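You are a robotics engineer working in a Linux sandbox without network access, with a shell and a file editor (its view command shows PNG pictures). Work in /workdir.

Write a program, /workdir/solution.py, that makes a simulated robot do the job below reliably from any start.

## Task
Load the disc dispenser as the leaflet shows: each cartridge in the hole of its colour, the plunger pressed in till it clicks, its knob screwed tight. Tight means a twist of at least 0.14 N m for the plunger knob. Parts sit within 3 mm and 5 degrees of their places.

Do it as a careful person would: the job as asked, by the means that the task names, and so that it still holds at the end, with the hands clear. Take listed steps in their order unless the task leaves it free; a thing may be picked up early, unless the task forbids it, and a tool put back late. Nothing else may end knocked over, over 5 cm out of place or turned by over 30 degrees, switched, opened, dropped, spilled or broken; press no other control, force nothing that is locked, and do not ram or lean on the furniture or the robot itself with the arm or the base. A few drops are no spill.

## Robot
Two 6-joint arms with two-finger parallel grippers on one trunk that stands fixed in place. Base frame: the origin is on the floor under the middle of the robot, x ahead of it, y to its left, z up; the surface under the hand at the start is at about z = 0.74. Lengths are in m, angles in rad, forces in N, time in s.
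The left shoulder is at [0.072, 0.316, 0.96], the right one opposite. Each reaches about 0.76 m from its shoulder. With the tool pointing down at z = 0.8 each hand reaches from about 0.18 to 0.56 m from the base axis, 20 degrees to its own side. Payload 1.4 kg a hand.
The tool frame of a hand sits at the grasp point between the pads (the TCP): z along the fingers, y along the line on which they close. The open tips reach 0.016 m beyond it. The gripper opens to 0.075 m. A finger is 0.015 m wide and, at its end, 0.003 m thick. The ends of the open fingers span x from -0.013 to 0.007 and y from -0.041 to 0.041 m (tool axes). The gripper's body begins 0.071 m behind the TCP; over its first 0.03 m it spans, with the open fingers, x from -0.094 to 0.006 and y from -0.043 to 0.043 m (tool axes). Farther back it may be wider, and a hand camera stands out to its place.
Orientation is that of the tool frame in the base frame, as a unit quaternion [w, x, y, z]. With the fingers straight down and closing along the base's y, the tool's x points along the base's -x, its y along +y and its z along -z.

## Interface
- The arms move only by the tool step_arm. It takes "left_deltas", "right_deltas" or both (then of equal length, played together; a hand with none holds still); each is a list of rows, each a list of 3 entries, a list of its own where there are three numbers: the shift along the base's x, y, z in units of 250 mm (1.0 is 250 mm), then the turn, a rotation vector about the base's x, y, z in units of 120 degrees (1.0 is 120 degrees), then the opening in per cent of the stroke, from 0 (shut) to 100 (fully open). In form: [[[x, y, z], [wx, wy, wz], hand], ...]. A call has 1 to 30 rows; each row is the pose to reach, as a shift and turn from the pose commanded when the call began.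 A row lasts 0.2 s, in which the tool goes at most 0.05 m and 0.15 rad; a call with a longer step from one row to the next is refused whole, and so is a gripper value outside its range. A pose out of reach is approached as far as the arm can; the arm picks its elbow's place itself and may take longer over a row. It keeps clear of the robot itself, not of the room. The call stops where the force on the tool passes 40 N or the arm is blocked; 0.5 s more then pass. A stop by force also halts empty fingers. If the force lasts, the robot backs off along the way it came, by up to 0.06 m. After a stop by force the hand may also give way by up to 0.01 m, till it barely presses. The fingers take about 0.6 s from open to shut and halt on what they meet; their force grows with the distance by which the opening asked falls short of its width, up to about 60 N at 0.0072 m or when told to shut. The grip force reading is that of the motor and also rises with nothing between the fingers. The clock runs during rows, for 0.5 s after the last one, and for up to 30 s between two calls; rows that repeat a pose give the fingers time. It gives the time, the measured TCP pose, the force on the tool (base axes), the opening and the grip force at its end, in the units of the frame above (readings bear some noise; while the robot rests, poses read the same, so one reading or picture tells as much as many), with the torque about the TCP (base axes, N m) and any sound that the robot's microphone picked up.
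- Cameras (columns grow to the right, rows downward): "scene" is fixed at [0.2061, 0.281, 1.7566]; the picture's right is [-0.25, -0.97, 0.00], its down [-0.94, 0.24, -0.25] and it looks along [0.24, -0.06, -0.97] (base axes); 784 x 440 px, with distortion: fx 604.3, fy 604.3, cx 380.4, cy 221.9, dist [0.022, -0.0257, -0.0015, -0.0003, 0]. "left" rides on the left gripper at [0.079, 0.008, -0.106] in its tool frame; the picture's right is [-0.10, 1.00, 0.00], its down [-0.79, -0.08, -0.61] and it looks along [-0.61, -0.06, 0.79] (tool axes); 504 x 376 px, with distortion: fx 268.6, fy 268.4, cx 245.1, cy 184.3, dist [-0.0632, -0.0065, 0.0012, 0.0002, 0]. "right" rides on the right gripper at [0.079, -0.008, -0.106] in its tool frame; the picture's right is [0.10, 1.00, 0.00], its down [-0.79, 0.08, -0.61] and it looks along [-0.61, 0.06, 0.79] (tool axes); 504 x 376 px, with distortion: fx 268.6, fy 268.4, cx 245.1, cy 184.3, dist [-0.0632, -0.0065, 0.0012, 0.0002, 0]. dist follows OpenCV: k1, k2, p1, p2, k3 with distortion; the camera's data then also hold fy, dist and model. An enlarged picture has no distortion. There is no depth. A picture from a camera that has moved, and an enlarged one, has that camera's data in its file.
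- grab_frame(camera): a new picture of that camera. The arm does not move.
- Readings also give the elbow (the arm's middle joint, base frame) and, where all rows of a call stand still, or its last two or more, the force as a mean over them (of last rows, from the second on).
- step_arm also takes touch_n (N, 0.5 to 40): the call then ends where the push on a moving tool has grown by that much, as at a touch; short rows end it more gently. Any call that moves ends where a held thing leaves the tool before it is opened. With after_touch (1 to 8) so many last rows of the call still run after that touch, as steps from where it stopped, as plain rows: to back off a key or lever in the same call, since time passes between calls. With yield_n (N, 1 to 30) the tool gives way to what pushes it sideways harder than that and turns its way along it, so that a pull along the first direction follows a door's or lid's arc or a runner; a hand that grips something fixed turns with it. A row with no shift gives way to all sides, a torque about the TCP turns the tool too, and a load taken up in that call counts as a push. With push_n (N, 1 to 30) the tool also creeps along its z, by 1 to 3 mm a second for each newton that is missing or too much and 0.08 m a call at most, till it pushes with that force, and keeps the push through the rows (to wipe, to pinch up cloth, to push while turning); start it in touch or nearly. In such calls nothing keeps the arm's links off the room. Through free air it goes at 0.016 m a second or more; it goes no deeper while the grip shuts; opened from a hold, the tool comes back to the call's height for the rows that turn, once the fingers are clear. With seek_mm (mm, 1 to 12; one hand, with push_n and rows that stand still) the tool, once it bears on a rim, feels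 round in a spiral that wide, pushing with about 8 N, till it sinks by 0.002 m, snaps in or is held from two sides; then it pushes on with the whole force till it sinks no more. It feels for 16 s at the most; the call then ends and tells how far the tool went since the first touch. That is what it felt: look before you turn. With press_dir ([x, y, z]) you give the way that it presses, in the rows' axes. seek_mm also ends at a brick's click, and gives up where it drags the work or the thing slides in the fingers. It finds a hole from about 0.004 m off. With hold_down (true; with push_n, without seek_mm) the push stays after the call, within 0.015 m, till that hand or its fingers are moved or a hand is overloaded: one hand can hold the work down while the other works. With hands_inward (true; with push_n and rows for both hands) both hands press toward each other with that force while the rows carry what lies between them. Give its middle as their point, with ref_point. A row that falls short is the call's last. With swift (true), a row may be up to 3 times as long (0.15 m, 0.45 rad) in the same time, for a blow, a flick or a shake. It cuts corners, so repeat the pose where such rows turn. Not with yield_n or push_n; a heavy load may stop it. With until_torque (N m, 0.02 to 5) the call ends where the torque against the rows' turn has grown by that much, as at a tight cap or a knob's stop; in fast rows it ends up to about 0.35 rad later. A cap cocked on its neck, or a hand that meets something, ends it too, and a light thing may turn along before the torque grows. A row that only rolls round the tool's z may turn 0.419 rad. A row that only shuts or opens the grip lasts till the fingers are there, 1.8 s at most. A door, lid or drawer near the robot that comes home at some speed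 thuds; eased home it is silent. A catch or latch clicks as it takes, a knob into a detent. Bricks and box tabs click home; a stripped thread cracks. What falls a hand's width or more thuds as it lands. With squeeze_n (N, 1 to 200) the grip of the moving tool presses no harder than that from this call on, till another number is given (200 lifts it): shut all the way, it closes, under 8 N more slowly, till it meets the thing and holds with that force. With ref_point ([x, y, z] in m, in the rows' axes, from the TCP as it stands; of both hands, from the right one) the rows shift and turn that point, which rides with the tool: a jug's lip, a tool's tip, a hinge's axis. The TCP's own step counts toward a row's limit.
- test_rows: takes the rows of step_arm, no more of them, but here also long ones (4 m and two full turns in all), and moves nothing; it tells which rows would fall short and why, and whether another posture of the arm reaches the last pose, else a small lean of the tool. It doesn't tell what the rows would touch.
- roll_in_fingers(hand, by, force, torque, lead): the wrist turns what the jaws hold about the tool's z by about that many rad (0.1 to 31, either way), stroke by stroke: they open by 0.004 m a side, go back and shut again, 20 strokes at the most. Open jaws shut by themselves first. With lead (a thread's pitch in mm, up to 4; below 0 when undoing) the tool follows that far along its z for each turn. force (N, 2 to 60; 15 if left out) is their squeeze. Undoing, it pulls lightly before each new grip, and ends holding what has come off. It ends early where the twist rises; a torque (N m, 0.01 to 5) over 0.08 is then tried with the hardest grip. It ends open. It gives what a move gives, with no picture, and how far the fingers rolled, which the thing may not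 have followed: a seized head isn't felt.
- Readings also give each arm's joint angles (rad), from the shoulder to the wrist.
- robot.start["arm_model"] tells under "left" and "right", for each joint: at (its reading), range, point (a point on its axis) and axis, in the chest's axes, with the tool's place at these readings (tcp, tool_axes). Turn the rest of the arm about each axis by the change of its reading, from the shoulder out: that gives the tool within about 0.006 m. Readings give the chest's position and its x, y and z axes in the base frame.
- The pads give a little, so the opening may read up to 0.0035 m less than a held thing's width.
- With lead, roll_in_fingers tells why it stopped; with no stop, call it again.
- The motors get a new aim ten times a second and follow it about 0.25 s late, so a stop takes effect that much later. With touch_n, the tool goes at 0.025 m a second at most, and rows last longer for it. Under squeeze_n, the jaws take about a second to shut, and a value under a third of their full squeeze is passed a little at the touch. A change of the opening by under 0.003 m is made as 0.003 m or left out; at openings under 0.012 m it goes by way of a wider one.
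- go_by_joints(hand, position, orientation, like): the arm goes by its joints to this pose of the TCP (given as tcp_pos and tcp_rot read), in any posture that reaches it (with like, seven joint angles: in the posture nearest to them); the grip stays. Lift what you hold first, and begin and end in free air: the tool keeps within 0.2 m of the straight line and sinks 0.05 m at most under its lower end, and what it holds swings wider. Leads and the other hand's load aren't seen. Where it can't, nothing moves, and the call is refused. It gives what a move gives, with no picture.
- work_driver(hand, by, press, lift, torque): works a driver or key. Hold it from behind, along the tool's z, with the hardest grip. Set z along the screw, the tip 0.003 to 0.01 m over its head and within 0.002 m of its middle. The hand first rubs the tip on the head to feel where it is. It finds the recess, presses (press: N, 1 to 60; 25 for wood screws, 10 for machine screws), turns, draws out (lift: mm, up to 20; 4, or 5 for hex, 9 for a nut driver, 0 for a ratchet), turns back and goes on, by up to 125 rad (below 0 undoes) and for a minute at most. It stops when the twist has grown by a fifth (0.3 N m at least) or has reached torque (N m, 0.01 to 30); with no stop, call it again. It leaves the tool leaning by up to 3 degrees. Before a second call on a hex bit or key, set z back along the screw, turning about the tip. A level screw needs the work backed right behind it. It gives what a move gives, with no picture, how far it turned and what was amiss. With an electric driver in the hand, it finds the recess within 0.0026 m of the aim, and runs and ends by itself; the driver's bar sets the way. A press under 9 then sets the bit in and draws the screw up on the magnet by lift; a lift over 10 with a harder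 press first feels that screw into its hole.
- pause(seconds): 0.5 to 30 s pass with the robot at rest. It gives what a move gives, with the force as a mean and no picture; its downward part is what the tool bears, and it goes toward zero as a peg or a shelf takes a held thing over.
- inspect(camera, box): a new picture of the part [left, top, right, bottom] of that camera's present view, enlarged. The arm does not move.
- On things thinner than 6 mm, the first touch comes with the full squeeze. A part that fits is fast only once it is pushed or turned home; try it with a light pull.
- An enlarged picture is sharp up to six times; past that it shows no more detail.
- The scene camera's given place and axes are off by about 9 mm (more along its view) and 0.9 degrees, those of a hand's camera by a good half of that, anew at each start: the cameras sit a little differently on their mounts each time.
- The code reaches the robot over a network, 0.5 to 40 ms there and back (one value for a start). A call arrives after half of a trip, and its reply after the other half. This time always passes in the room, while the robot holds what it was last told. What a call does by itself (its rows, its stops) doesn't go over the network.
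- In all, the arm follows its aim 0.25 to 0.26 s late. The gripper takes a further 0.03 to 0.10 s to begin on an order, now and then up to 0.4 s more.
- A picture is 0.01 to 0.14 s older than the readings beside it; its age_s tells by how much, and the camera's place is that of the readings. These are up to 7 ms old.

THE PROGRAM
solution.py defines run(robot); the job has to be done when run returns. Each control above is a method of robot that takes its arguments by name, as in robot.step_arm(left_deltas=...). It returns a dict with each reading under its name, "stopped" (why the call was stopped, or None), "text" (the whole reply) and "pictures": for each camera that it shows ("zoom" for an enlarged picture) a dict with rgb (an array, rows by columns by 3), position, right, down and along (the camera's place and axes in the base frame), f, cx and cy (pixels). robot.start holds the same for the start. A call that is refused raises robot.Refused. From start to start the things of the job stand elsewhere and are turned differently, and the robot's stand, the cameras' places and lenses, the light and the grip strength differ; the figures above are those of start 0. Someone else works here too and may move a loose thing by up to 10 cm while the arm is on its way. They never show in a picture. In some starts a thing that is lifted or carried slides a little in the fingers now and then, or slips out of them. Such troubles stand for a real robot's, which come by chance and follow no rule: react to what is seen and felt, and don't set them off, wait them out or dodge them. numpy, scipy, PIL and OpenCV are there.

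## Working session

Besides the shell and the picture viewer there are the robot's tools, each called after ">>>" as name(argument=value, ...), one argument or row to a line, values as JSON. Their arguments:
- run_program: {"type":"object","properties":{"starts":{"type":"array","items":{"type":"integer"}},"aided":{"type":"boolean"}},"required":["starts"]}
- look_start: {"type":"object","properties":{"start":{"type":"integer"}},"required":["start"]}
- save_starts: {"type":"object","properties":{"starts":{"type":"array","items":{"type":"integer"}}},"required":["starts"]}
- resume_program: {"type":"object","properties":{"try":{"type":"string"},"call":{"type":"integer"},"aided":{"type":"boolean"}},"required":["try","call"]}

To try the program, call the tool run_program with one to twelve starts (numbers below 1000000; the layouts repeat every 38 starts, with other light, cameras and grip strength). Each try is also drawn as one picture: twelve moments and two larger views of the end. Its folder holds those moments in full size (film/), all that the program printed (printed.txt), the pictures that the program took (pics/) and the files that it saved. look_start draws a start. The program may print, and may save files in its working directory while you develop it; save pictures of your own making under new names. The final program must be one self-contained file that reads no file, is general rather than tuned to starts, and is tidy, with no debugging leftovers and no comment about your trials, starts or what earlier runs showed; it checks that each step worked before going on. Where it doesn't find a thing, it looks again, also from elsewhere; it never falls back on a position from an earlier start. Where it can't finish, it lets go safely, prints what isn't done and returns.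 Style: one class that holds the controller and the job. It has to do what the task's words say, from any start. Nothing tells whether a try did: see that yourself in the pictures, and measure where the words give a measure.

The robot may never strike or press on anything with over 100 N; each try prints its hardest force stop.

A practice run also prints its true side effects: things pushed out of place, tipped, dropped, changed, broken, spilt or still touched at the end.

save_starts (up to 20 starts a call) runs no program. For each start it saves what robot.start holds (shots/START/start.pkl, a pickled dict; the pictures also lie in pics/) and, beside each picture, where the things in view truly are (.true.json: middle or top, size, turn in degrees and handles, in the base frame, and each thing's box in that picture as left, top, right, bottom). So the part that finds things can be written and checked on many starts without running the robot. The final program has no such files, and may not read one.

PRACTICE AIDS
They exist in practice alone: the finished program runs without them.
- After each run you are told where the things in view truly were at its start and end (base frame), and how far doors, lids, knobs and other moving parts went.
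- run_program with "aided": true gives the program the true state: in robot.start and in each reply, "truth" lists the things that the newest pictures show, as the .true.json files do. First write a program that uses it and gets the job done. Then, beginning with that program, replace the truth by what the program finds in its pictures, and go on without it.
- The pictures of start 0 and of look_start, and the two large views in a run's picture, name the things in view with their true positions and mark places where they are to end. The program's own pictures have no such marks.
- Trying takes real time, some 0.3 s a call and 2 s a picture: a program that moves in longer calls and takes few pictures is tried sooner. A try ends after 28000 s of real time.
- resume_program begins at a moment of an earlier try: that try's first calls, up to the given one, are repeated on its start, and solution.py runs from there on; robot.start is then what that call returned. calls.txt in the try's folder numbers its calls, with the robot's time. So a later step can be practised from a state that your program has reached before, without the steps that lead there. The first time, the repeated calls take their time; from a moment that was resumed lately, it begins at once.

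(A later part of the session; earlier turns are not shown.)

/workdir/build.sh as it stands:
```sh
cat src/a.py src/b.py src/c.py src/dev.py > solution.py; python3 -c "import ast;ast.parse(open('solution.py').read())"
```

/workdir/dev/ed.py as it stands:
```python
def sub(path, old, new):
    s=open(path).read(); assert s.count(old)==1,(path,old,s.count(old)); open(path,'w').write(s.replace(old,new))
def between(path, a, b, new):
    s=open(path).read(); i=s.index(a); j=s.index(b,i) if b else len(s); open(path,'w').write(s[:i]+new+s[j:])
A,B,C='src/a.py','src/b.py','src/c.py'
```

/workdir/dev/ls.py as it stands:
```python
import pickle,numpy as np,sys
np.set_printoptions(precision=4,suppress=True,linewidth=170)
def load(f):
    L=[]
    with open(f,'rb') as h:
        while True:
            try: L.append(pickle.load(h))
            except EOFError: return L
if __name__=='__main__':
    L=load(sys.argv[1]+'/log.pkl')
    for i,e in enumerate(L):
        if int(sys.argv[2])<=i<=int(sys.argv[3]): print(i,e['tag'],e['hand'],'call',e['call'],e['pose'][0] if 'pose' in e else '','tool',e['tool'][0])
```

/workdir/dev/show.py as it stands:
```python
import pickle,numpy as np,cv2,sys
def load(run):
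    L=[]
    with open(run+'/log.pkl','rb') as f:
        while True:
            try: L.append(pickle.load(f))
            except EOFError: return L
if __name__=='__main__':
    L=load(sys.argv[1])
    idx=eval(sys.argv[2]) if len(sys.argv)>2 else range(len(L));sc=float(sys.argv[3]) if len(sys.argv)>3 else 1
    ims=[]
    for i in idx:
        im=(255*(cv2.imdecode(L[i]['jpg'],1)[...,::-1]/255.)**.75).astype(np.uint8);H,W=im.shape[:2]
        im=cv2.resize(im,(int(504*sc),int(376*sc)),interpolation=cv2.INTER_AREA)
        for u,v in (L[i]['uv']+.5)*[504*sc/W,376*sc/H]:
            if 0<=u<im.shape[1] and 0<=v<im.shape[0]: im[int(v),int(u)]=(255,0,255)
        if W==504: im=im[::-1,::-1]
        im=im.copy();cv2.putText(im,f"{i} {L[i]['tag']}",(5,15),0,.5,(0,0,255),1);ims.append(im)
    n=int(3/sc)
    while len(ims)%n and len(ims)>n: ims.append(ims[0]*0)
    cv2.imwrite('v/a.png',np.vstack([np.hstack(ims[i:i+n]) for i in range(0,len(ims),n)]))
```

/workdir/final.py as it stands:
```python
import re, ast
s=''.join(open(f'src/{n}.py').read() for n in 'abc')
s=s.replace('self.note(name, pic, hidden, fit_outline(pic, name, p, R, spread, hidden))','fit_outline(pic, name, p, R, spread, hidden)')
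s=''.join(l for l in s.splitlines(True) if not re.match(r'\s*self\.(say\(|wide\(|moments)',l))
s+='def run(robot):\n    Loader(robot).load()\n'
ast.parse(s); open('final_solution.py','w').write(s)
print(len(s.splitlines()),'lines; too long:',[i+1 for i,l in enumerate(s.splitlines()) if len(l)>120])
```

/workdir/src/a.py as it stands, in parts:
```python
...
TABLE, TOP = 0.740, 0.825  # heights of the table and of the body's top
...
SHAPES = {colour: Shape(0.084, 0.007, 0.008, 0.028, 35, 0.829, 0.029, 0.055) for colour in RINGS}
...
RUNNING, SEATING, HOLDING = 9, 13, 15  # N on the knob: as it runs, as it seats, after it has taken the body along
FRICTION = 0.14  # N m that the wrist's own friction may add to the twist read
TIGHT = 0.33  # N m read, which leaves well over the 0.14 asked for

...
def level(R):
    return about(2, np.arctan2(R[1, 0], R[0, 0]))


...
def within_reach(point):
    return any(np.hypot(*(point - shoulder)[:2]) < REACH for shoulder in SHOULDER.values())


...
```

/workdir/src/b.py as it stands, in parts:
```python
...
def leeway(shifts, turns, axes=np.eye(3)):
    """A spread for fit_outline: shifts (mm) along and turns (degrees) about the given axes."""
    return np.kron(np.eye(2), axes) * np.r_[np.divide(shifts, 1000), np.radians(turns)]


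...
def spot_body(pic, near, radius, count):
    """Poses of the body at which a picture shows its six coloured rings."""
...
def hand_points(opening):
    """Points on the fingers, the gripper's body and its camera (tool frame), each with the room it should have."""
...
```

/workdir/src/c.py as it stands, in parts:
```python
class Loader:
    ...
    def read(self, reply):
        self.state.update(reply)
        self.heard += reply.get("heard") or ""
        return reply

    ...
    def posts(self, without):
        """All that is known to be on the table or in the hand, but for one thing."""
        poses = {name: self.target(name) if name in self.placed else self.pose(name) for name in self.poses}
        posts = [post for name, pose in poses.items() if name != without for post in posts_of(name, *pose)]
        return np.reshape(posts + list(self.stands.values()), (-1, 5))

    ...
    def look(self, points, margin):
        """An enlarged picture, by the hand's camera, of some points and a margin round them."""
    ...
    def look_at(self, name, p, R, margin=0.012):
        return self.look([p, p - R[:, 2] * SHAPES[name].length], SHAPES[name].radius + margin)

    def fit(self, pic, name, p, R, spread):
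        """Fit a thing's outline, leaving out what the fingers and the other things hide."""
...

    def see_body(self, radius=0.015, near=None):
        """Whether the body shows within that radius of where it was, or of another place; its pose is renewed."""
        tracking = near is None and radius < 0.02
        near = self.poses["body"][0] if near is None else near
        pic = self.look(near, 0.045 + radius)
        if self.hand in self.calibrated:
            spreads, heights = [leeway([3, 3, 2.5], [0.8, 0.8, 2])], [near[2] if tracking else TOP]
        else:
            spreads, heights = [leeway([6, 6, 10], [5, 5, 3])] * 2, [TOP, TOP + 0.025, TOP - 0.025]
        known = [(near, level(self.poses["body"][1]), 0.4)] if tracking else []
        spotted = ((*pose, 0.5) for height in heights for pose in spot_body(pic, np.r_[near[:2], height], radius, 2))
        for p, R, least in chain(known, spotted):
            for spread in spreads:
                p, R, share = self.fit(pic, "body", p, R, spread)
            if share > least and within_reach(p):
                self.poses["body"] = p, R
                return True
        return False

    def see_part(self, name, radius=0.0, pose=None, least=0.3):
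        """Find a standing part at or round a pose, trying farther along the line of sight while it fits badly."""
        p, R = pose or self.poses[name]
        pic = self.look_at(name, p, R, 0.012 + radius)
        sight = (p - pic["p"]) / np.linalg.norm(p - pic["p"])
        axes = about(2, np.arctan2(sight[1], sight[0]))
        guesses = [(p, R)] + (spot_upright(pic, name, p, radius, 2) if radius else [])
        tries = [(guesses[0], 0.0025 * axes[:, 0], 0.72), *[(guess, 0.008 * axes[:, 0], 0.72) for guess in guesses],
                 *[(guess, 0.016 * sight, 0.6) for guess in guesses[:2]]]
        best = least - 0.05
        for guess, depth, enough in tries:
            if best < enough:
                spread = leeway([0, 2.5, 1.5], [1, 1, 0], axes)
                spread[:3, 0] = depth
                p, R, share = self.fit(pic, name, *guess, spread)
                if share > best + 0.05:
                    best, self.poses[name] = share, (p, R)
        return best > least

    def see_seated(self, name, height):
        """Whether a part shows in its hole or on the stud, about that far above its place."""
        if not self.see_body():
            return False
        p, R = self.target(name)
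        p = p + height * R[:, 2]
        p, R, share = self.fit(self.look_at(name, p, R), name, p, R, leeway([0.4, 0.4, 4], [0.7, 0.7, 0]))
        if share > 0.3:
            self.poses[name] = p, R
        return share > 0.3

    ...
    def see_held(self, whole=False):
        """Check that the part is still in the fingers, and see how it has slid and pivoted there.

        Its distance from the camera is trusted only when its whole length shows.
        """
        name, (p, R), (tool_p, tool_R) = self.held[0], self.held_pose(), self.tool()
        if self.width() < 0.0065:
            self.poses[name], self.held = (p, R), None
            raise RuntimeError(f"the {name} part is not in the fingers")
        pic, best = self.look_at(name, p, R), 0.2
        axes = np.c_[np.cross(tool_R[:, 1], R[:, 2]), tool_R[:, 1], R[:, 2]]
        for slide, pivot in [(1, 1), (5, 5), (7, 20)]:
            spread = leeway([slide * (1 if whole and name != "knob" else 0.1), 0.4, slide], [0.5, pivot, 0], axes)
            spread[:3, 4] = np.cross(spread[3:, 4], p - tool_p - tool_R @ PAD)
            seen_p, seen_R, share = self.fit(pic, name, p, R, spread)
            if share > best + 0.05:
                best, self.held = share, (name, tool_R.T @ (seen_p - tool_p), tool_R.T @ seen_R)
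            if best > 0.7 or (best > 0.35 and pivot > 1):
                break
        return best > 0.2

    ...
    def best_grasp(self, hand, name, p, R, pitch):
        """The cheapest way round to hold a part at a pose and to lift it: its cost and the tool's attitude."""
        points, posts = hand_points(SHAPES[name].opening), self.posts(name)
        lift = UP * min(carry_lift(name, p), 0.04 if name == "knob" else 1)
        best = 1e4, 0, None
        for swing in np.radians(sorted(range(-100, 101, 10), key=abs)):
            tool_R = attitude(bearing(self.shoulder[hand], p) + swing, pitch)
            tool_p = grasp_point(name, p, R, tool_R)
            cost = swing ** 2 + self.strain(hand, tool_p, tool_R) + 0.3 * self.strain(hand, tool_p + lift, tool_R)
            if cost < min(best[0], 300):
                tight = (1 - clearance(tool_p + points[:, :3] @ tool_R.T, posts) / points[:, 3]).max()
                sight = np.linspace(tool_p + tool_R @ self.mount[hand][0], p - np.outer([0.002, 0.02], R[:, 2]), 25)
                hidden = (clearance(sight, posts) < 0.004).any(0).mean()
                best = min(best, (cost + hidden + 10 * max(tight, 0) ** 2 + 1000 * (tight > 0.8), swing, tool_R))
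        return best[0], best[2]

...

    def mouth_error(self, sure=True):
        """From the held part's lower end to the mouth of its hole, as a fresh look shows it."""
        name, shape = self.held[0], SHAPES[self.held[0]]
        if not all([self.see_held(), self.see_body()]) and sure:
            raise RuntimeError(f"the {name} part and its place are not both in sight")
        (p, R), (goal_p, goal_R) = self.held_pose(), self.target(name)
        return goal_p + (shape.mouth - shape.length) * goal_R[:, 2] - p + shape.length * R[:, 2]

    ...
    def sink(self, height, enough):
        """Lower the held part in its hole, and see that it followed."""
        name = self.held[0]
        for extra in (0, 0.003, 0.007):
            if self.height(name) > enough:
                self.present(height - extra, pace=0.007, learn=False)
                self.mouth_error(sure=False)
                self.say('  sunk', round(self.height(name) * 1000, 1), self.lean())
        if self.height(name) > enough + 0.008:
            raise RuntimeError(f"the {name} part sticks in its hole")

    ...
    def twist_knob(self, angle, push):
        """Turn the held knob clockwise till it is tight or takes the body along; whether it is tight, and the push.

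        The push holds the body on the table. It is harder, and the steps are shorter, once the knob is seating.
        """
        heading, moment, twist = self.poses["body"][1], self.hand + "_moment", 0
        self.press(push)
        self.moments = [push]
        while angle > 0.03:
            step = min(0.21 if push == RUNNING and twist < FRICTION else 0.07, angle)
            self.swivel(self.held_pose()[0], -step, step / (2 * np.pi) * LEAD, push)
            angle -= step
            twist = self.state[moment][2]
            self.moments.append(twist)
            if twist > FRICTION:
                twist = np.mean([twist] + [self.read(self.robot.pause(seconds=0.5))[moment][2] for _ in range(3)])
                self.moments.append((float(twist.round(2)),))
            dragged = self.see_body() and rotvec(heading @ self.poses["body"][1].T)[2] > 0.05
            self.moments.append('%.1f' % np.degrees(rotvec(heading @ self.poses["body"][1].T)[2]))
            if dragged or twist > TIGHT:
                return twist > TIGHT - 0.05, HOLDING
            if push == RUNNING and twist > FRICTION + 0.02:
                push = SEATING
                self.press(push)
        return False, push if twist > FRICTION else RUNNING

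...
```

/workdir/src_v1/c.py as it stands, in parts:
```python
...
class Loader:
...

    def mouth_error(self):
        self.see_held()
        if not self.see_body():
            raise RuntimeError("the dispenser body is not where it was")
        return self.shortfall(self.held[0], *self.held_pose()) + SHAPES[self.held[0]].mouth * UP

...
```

```bash
cd /workdir; for s in runs/029_start*; do grep -E "stroke \[" $s/say.txt | tail -2 | sed "s/'//g" | awk -v s=${s##*start} '{print s, $3, substr($0, length($0)-130)}'; done;  for s in 114 115 121; do echo == $s; grep -E "wide|knob plan|MISHAP" runs/029_start$s/say.txt; python3 dev/ls.py runs/029_start$s 0 460 | grep knob | awk '$3>0.55' | head -8; done; grep -A14 "green plan" runs/029_start118/say.txt | cut -c1-160
```

```text
112 [9,  stroke [9, 0.08, 0.1, 0.05, 0.1, 0.1, 0.1, 0.06, 0.1, 0.02, 0.1, 0.05, 0.1, 0.07, 0.0, 0.08, 0.0, 0.02, -0.1, 0.05, -0.1] call 747
112 [9, .0, 0.26, (0.25,), 0.1, 0.3, (0.27,), 0.2, 0.28, (0.29,), 0.2, 0.26, (0.26,), 0.2, 0.26, (0.21,), 0.2, 0.47, (0.44,), 0.8] call 792
113 [9, 2, 0.1, 0.2, 0.15, (0.12,), 0.2, 0.17, (0.13,), 0.2, 0.08, 0.1, 0.1, 0.1, 0.1, 0.0, 0.15, (0.1,), 0.0, 0.19, (0.19,), 8.6] call 754
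113 [15,  909   stroke [15, 0.22, (0.21,), 0.1, 0.25, (0.19,), 0.1, 0.29, (0.26,), 0.2, 0.27, (0.26,), 0.3, 0.36, (0.34,), 0.2] call 790
114 [9, 3, 0.12, -0.2, 0.06, -0.3, 0.09, -0.2, 0.07, -0.3, 0.11, -0.3, 0.09, -0.3, 0.05, -0.3, 0.08, -0.3, 0.06, -0.3, 0.04, -0.3] call 780
114 [9, .1, 0.17, (0.18,), 0.1, 0.22, (0.2,), 0.1, 0.21, (0.24,), 0.4, 0.25, (0.24,), 1.3, 0.29, (0.29,), 2.9, 0.31, (0.28,), 4.7] call 836
115 [9,  948   stroke [9, 0.12, 0.1, 0.09, 0.2, 0.08, 0.1, 0.06, 0.1, 0.12, 0.1, 0.07, 0.1, 0.05, 0.1, 0.14, 0.1] call 844
115 [9,  982   stroke [9, 0.27, (0.24,), 0.1, 0.23, (0.28,), 0.1, 0.22, (0.25,), 0.1, 0.32, (0.33,), 0.2] call 872
116 [9,  -0.1, 0.07, 0.0, 0.01, 0.1, 0.09, 0.1, 0.08, 0.1, 0.07, -0.0, 0.03, -0.0, 0.09, -0.2, 0.02, -0.2, 0.05, -0.3, 0.02, -0.4] call 737
116 [9, 0.2, 0.22, (0.18,), 0.1, 0.2, (0.22,), 0.2, 0.34, (0.3,), 0.2, 0.32, (0.31,), 0.2, 0.26, (0.27,), 0.2, 0.47, (0.43,), 1.3] call 788
117 [9, 05, 0.1, 0.08, -0.0, 0.12, 0.1, 0.08, 0.0, 0.03, 0.1, 0.09, 0.2, 0.09, 0.1, 0.12, 0.1, 0.08, -0.1, 0.07, -0.0, 0.14, -0.1] call 751
117 [9,  869   stroke [9, 0.27, (0.3,), 0.3, 0.29, (0.24,), 0.3, 0.5, (0.45,), 0.4] call 774
118 [9, 0.1, 0.09, 0.1, 0.1, 0.1, 0.1, 0.1, 0.06, 0.0, 0.08, 0.1, 0.07, 0.1, 0.04, 0.2, 0.13, 0.2, 0.05, 0.2, 0.1, 0.2, 0.05, 0.3] call 769
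118 [9, 3, 0.21, (0.18,), 0.3, 0.25, (0.24,), 0.3, 0.34, (0.32,), 0.4, 0.29, (0.28,), 0.4, 0.28, (0.26,), 0.4, 0.58, (0.57,), 1.1] call 824
119 [9, 2, 0.27, (0.22,), 0.1, 0.23, (0.23,), 0.3, 0.27, (0.25,), 0.3, 0.26, (0.25,), 0.4, 0.25, (0.24,), 0.4, 0.27, (0.29,), 0.5] call 792
119 [13,  886   stroke [13, 0.58, (0.56,), 0.3] call 806
120 [9, 0.05, 0.1, 0.1, 0.1, 0.11, 0.1, 0.14, 0.1, 0.25, (0.21,), 0.3, 0.29, (0.29,), 0.1, 0.25, (0.25,), 0.3, 0.26, (0.28,), 0.4] call 780
120 [13,  874   stroke [13, 0.32, (0.3,), -0.1, 0.53, (0.46,), -0.0] call 797
121 [9, .1, 0.07, -0.2, 0.05, -0.1, 0.1, -0.2, 0.12, -0.1, 0.14, -0.1, 0.24, (0.2,), 0.0, 0.18, (0.2,), -0.1, 0.19, (0.15,), -0.1] call 750
121 [13,  892   stroke [13, 0.29, (0.24,), 0.3, 0.29, (0.2,), 0.3, 0.49, (0.36,), 0.4] call 778
122 [9,  927   stroke [9, 0.04, 0.1, 0.11, 0.1, 0.09, 0.1, 0.1, 0.2, 0.03, 0.2, 0.05, 0.2, 0.08, 0.1, 0.09, 0.1, 0.04, -0.1] call 824
122 [9, 0.3, 0.25, (0.25,), 0.3, 0.26, (0.28,), 0.4, 0.27, (0.29,), 0.4, 0.3, (0.28,), 0.3, 0.3, (0.29,), 0.4, 0.59, (0.52,), 0.5] call 876
123 [9, 2, 0.11, 0.1, 0.06, 0.2, 0.03, 0.2, 0.08, 0.1, 0.03, 0.2, 0.1, 0.2, 0.07, 0.1, 0.09, 0.1, 0.05, 0.2, 0.03, 0.4, 0.04, 0.5] call 719
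123 [9, 0.0, 0.26, (0.21,), 0.0, 0.29, (0.29,), 0.0, 0.3, (0.27,), 0.3, 0.27, (0.23,), 0.5, 0.31, (0.3,), 2.1, 0.34, (0.34,), 4.0] call 780
== 114
  66     wide #22
  70     wide #32
  82     wide #192
 100     wide #348
 404   MISHAP the knob part is out of reach call 422
 416     wide #604
 416 knob plan (5.7, 'right', 45)
30 knob 0.60 t66 right call 47 [ 0.5982 -0.1162  0.7693] tool [ 0.3847 -0.2316  0.9487]
31 knob 0.90 t66 right call 47 [ 0.6034 -0.1144  0.7653] tool [ 0.3847 -0.2316  0.9487]
== 115
  61     wide #22
  67     wide #56
 397 knob plan (1.2, 'right', 40)
 450   MISHAP the knob part is not where it was call 423
58 knob 0.95 t67 left call 59 [ 0.5611 -0.1889  0.7714] tool [0.3921 0.0639 0.9485]
255 knob 0.94 t413 right call 389 [ 0.5636 -0.186   0.7738] tool [ 0.4476 -0.1719  0.94  ]
256 knob 0.67 t419 right call 392 [ 0.5623 -0.1892  0.7726] tool [ 0.5582 -0.1868  0.7923]
257 knob 0.68 t419 right call 392 [ 0.5623 -0.1892  0.7726] tool [ 0.5582 -0.1868  0.7923]
263 knob 0.64 t426 right call 398 [ 0.5612 -0.1896  0.813 ] tool [ 0.5564 -0.1892  0.8033]
264 knob 0.64 t426 right call 398 [ 0.5612 -0.1896  0.813 ] tool [ 0.5564 -0.1892  0.8033]
265 knob 0.60 t428 right call 400 [ 0.5618 -0.1895  0.9352] tool [ 0.5569 -0.189   0.9255]
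266 knob 0.59 t428 right call 400 [ 0.5618 -0.1895  0.9352] tool [ 0.5569 -0.189   0.9255]
== 121
  68     wide #22
  74     wide #57
  82     wide #59
  85     wide #60
 385 knob plan (1.1, 'right', 35)
 434   MISHAP the knob part is not where it was call 397
61 knob 0.94 t85 right call 64 [ 0.4992 -0.2753  0.7705] tool [ 0.3756 -0.2284  0.9537]
252 knob 0.90 t391 right call 365 [ 0.4979 -0.275   0.7695] tool [ 0.4061 -0.2781  0.9409]
253 knob 0.59 t397 right call 368 [ 0.4977 -0.2748  0.7711] tool [ 0.4928 -0.2748  0.7863]
254 knob 0.59 t397 right call 368 [ 0.4977 -0.2748  0.7711] tool [ 0.4928 -0.2748  0.7863]
255 knob 0.59 t397 right call 368 [ 0.4976 -0.2748  0.7712] tool [ 0.4928 -0.2748  0.7863]
256 knob 0.58 t399 right call 370 [ 0.497  -0.2747  0.7716] tool [ 0.4925 -0.275   0.7615]
257 knob 0.58 t399 right call 370 [ 0.497  -0.2747  0.7716] tool [ 0.4925 -0.275   0.7615]
258 knob 0.58 t399 right call 370 [ 0.497  -0.2747  0.7716] tool [ 0.4925 -0.275   0.7615]
  77 green plan (0.1, 'left', 30)
  89   gripped 0 [-0.4  0.1 -0.5] 0.0129
  94   lifted top [-5.6 -0.5 -2.6] lean [ 0.1 -0.4] #92
 100   over top [-5.5 -0.4 -2.8] lean [-0.5  0.3] #95
 104     trim 0 [-0.9  0.1 -8.8] [ 0.8 -1.5  0.4] top [-5.5 -0.4 -2.8] lean [-0.2  0.2] #101
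 106     trim 1 [-2.4  2.  -9.5] [-0.8  0.5 -0.2] top [-5.5 -0.4 -2.8] lean [-0.5  0.7] #104
 107   dived 0.3 8.0 [ 0.3 -0.2  9.5] top [-5.4 -0.3 -2.8] lean [ 1.  -0.6] #107
 110   sunk 15.1 top [-2.3 -0.2  1.6] lean [-4.2  4.2] #110
 112   sunk 11.9 top [-2.1 -0.3  1.9] lean [-4.6  4.8] #113
 114   sunk 10.7 top [-1.8 -0.4  2.6] lean [-4.8  5.3] #116
 117   sunk -16.5 top [-0.2 -0.1 12. ] lean [ 22.4 -21.3] #120
 121   placed -0.4
 121 yellow plan (0.0, 'left', 25)
 135   gripped 0 [1.2 0.4 0.1] 0.0129
 140   lifted top [-6.8 -0.4 -2.3] lean [-1.2 -0.4] #128
```

```bash
cd /workdir; python3 dev/show.py runs/029_start118 "[106,107,109,110,112,113,116,118,119,120]" 0.6; cp v/a.png v/b.png; python3 dev/ls.py runs/029_start115 275 300 | cut -c1-110; python3 dev/ls.py runs/029_start121 268 292 | cut -c1-110;  grep -B5 -A5 MISHAP runs/029_start1{15,21}/say.txt | cut -c1-150; python3 dev/ls.py runs/029_start114 0 700 | grep -E "plunger|knob|wide" | awk '$3>0.5' | cut -c1-110 | awk 'NR<14 || NR>45'
```

```text
275 body 0.93 t437 right call 410 [ 0.569  -0.0566  0.8258] tool [ 0.5652 -0.0588  0.923 ]
276 knob 0.50 t438 right call 412 [ 0.5707 -0.057   0.9338] tool [ 0.5668 -0.0588  0.9239]
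277 knob 0.51 t438 right call 412 [ 0.5711 -0.0568  0.9336] tool [ 0.5668 -0.0588  0.9239]
278 body 0.93 t438 right call 413 [ 0.5693 -0.058   0.8258] tool [ 0.5668 -0.0588  0.9239]
279 knob 0.46 t440 right call 415 [ 0.5701 -0.0576  0.9182] tool [ 0.5661 -0.0595  0.9085]
280 knob 0.49 t440 right call 415 [ 0.5699 -0.0577  0.9183] tool [ 0.5661 -0.0595  0.9085]
281 body 0.93 t440 right call 416 [ 0.5702 -0.0577  0.8267] tool [ 0.5661 -0.0595  0.9085]
282 body 0.94 t446 right call 420 [ 0.5704 -0.0582  0.8262] tool [ 0.5658 -0.0605  0.9349]
283 knob 0.70 t446 right call 421 [ 0.5701 -0.0586  0.9177] tool [ 0.5658 -0.0605  0.9349]
284 body 0.09 t450 right call 423 [ 0.5671 -0.0438  0.8223] tool [ 0.57   -0.0624  0.9468]
285 body 0.15 t450 right call 423 [ 0.576  -0.0306  0.8266] tool [ 0.57   -0.0624  0.9468]
286 body 0.91 t451 right call 425 [ 0.5687 -0.0573  0.8259] tool [ 0.5696 -0.0625  0.9461]
287 knob 0.74 t451 right call 426 [ 0.5686 -0.0575  0.9173] tool [ 0.5696 -0.0625  0.9461]
288 body 0.06 t453 right call 428 [ 0.573  -0.0302  0.8255] tool [ 0.5679 -0.0601  0.9403]
289 body 0.87 t453 right call 428 [ 0.5684 -0.0549  0.8266] tool [ 0.5679 -0.0601  0.9403]
290 body 0.94 t455 right call 430 [ 0.5677 -0.0546  0.8263] tool [ 0.5678 -0.0594  0.9384]
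291 body 0.96 t458 right call 432 [ 0.5675 -0.0551  0.8266] tool [ 0.5682 -0.0592  0.9089]
292 body 0.96 t460 right call 434 [ 0.5673 -0.0559  0.826 ] tool [ 0.5679 -0.0594  0.9084]
293 body 0.98 t462 right call 436 [ 0.5672 -0.0558  0.8266] tool [ 0.5632 -0.0609  0.8962]
294 body 0.95 t464 right call 438 [ 0.5675 -0.0552  0.8258] tool [ 0.5665 -0.0593  0.9074]
295 body 0.94 t470 right call 442 [ 0.5666 -0.0573  0.8247] tool [ 0.5648 -0.0603  0.9062]
296 body 0.96 t472 right call 444 [ 0.5669 -0.0576  0.8249] tool [ 0.5642 -0.06    0.9064]
297 body 0.96 t473 right call 446 [ 0.5666 -0.0574  0.8245] tool [ 0.5638 -0.0598  0.9059]
298 body 0.93 t475 right call 448 [ 0.5672 -0.0574  0.8253] tool [ 0.5638 -0.0592  0.9067]
299 body 0.96 t477 right call 450 [ 0.5662 -0.0584  0.8233] tool [ 0.563  -0.0593  0.9046]
300 body 0.93 t479 right call 452 [ 0.5667 -0.0593  0.8235] tool [ 0.5631 -0.0595  0.9047]
268 knob 0.64 t413 right call 382 [0.4932 0.0461 0.94  ] tool [0.4896 0.0432 0.9299]
269 knob 0.64 t413 right call 382 [0.4935 0.0464 0.9398] tool [0.4896 0.0432 0.9299]
270 body 0.90 t413 right call 383 [0.4945 0.0449 0.8248] tool [0.4896 0.0432 0.9299]
271 knob 0.65 t416 right call 385 [0.4948 0.0453 0.9285] tool [0.4911 0.0423 0.9184]
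272 knob 0.65 t416 right call 385 [0.495  0.0455 0.9283] tool [0.4911 0.0423 0.9184]
273 body 0.94 t416 right call 386 [0.4947 0.0446 0.8257] tool [0.4911 0.0423 0.9184]
274 knob 0.62 t417 right call 388 [0.4944 0.0447 0.9172] tool [0.4908 0.0419 0.9073]
275 knob 0.62 t417 right call 388 [0.4945 0.0448 0.917 ] tool [0.4908 0.0419 0.9073]
276 body 0.95 t417 right call 389 [0.4944 0.045  0.8256] tool [0.4908 0.0419 0.9073]
277 body 0.94 t423 right call 393 [0.4949 0.0452 0.8273] tool [0.4906 0.0417 0.9354]
278 knob 0.79 t423 right call 394 [0.4944 0.0447 0.9188] tool [0.4906 0.0417 0.9354]
279 body 0.12 t434 left call 397 [0.4968 0.0496 0.8256] tool [0.4921 0.0419 0.9435]
280 body 0.11 t434 left call 397 [0.5103 0.0628 0.826 ] tool [0.4921 0.0419 0.9435]
281 body 0.55 t435 left call 399 [0.4863 0.0447 0.8252] tool [0.4921 0.0419 0.9435]
282 knob 0.84 t435 left call 400 [0.4858 0.044  0.9171] tool [0.4921 0.0419 0.9435]
283 body 0.93 t437 left call 402 [0.4866 0.0454 0.8252] tool [0.4839 0.0413 0.9443]
284 body 0.96 t439 left call 404 [0.487  0.0453 0.8263] tool [0.4837 0.0434 0.9301]
285 body 0.95 t442 left call 406 [0.4867 0.0451 0.8259] tool [0.4834 0.0428 0.9008]
286 body 0.95 t444 left call 408 [0.4872 0.0446 0.8265] tool [0.4835 0.0424 0.9036]
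287 body 0.97 t450 left call 412 [0.486  0.0448 0.8244] tool [0.4826 0.0435 0.9015]
288 body 0.97 t451 left call 414 [0.4861 0.044  0.8243] tool [0.4826 0.0436 0.9012]
289 body 0.97 t453 left call 416 [0.4864 0.044  0.8244] tool [0.4827 0.0443 0.9014]
290 body 0.96 t455 left call 418 [0.4862 0.0436 0.8243] tool [0.4824 0.0448 0.9012]
291 body 0.96 t457 left call 420 [0.4866 0.0437 0.8237] tool [0.4831 0.0455 0.9006]
292 body 0.96 t459 left call 422 [0.4865 0.0433 0.8242] tool [0.4835 0.0458 0.9009]
runs/029_start115/say.txt- 437     trim 0 [  0.    0.4 -10. ] [1.1 0.9 0.7] top [-9.6  0.1 -4.9] lean [-0.3 -0.3] #275
runs/029_start115/say.txt- 438     trim 1 [ -1.6  -1.1 -11.1] [-0.6 -0.6 -0.4] top [-9.6  0.  -5. ] lean [-0.8 -0.7] #278
runs/029_start115/say.txt- 440   dived 0.3 8.0 [ 0.  -0.   5.5] top [-9.4  0.1 -4.9] lean [0.  0.1] #281
runs/029_start115/say.txt- 446   placed 5.5
runs/029_start115/say.txt- 446 strokes right 1.6 45.0
runs/029_start115/say.txt: 450   MISHAP the knob part is not where it was call 423
runs/029_start115/say.txt- 451   placed 5.4
runs/029_start115/say.txt- 451 strokes right 1.6 45.0
runs/029_start115/say.txt- 466   gripped 3 [-0.6 -0.1 -4.2] 0.0388
runs/029_start115/say.txt- 466   body [ 0.5675 -0.0552  0.8258] 135.5
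runs/029_start115/say.txt- 484   stroke [9, 0.11, '0.3', 0.14, '0.3', 0.06, '0.3', 0.06, '0.3', 0.11, '0.2', 0.07, '0.3', 0.05, '0.3', 0.06, '0.2', 0.
--
runs/029_start121/say.txt- 412   over top [-9.6  0.2 -5.7] lean [0. 0.] #267
runs/029_start121/say.txt- 416     trim 0 [-0.  -0.7 -5.8] [ 0.5 -0.3  0.1] top [-9.6  0.2 -5.6] lean [-0.2 -0.1] #273
runs/029_start121/say.txt- 417   dived 0.3 8.0 [-0.2 -0.1  5.5] top [-9.3  0.2 -5.7] lean [-0.4 -0.3] #276
runs/029_start121/say.txt- 423   placed 5.5
runs/029_start121/say.txt- 423 strokes left 2.3 35.0
runs/029_start121/say.txt: 434   MISHAP the knob part is not where it was call 397
runs/029_start121/say.txt- 435   placed 6.0
runs/029_start121/say.txt- 435 strokes left 2.3 30.0
runs/029_start121/say.txt- 446   gripped 1 [0.5 0.1 1.3] 0.0387
runs/029_start121/say.txt- 446   body [0.4872 0.0446 0.8265] -144.0
runs/029_start121/say.txt- 468   stroke [9, 0.07, '0.1', 0.08, '0.2', 0.08, '0.2', 0.13, '0.2', 0.07, '0.2', 0.08, '0.2', 0.09, '0.2', 0.1, '0.2', 0.0
22 wide t66 right call 44  tool [ 0.3847 -0.2316  0.9487]
29 plunger 0.86 t66 right call 46 [ 0.5063 -0.0475  0.8557] tool [ 0.3847 -0.2316  0.9487]
30 knob 0.60 t66 right call 47 [ 0.5982 -0.1162  0.7693] tool [ 0.3847 -0.2316  0.9487]
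31 knob 0.90 t66 right call 47 [ 0.6034 -0.1144  0.7653] tool [ 0.3847 -0.2316  0.9487]
32 wide t70 right call 49  tool [ 0.5067 -0.1324  0.9469]
192 wide t82 right call 79  tool [ 0.3989 -0.0579  0.9483]
348 wide t100 left call 111  tool [0.3522 0.2368 0.949 ]
573 plunger 0.57 t354 left call 373 [ 0.5169 -0.0468  0.8582] tool [0.4432 0.0011 0.9412]
576 plunger 0.70 t356 left call 375 [ 0.5149 -0.0432  0.8613] tool [0.4547 0.0014 0.9399]
577 plunger 0.72 t356 left call 375 [ 0.514  -0.0424  0.8619] tool [0.4547 0.0014 0.9399]
578 plunger 0.73 t356 left call 375 [ 0.5143 -0.0426  0.8617] tool [0.4547 0.0014 0.9399]
579 plunger 0.71 t356 left call 375 [ 0.5146 -0.0429  0.8615] tool [0.4547 0.0014 0.9399]
580 plunger 0.77 t360 left call 378 [ 0.5132 -0.0434  0.8641] tool [ 0.5094 -0.0406  0.8706]
```

View /workdir/v/b.png

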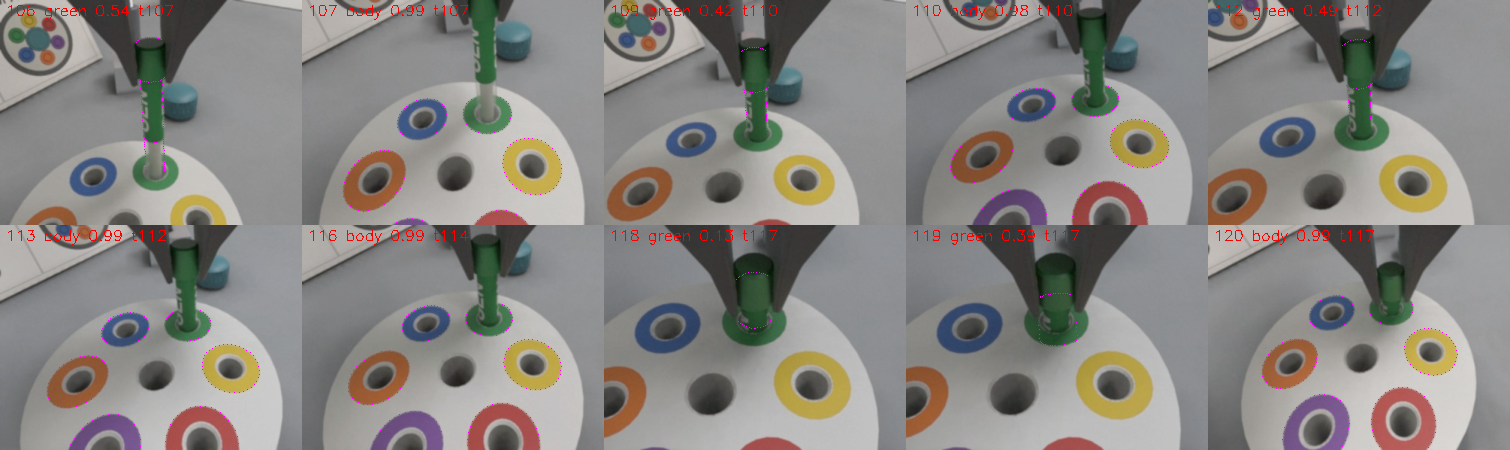

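```bash
cd /workdir; python3 - <<'E'
exec(open('dev/ed.py').read())
between(C,'    def see_body(','    def see_part(','''    def see_body(self, radius=0.015, near=None):
        """Whether the body shows within that radius of where it was, or of another place; its pose is renewed."""
        known = [(*self.poses["body"], 0.4)] if near is None else []
        near, calibrated = known[0][0] if known else near, self.hand in self.calibrated
        pic = self.look(near, 0.045 + radius)
        spread = leeway([3, 3, 2.5], [0.8, 0.8, 2]) if calibrated else leeway([6, 6, 10], [5, 5, 3])
        heights = [TOP] if calibrated else [TOP, TOP + 0.025, TOP - 0.025]
        spotted = ((*pose, 0.5) for height in heights for pose in spot_body(pic, np.r_[near[:2], height], radius, 2))
        for p, R, least in chain(known, spotted):
            p, R, share = self.fit(pic, "body", p, level(R), spread)
            if share < 0.7 or not calibrated:
                p, R, share = self.fit(pic, "body", p, level(R) if calibrated else R, spread)
            if share > least and within_reach(p):
                self.poses["body"] = p, R
                return True
        return False

''')
sub(C,"pic, best = self.look_at(name, p, R), 0.2\n","pic, best = self.look_at(name, p, R), 0.13\n")
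sub(C,'''            if share > best + 0.05:
                best, self.held =''','''            if share > best + 0.12:
                best, self.held =''')
sub(C,"    def mouth_error(self, sure=True):","    def mouth_error(self):")
sub(C,"if not all([self.see_held(), self.see_body()]) and sure:","if not (self.see_held() and self.see_body()):")
sub(C,'''                self.mouth_error(sure=False)
''','''                self.see_body()
''')
sub(C,'"""Lower the held part in its hole, and see that it followed."""','"""Lower the held part in its hole, and check that the hand got there."""')
sub(C,'''        points, posts = hand_points(SHAPES[name].opening), self.posts(name)
''','''        points, posts = hand_points(SHAPES[name].opening), self.posts(name)
        p = np.r_[p[:2], max(p[2], TABLE + SHAPES[name].length)]
''')
sub(C,"return twist > TIGHT - 0.05, HOLDING","return twist > TIGHT - 0.1 * (push == HOLDING), HOLDING")
sub(A,"TIGHT = 0.33  # N m read, which leaves well over the 0.14 asked for","TIGHT = 0.38  # N m read, which leaves well over the 0.14 asked for")
E
sh build.sh; python3 final.py
```

```text
1323 lines; too long: []
```

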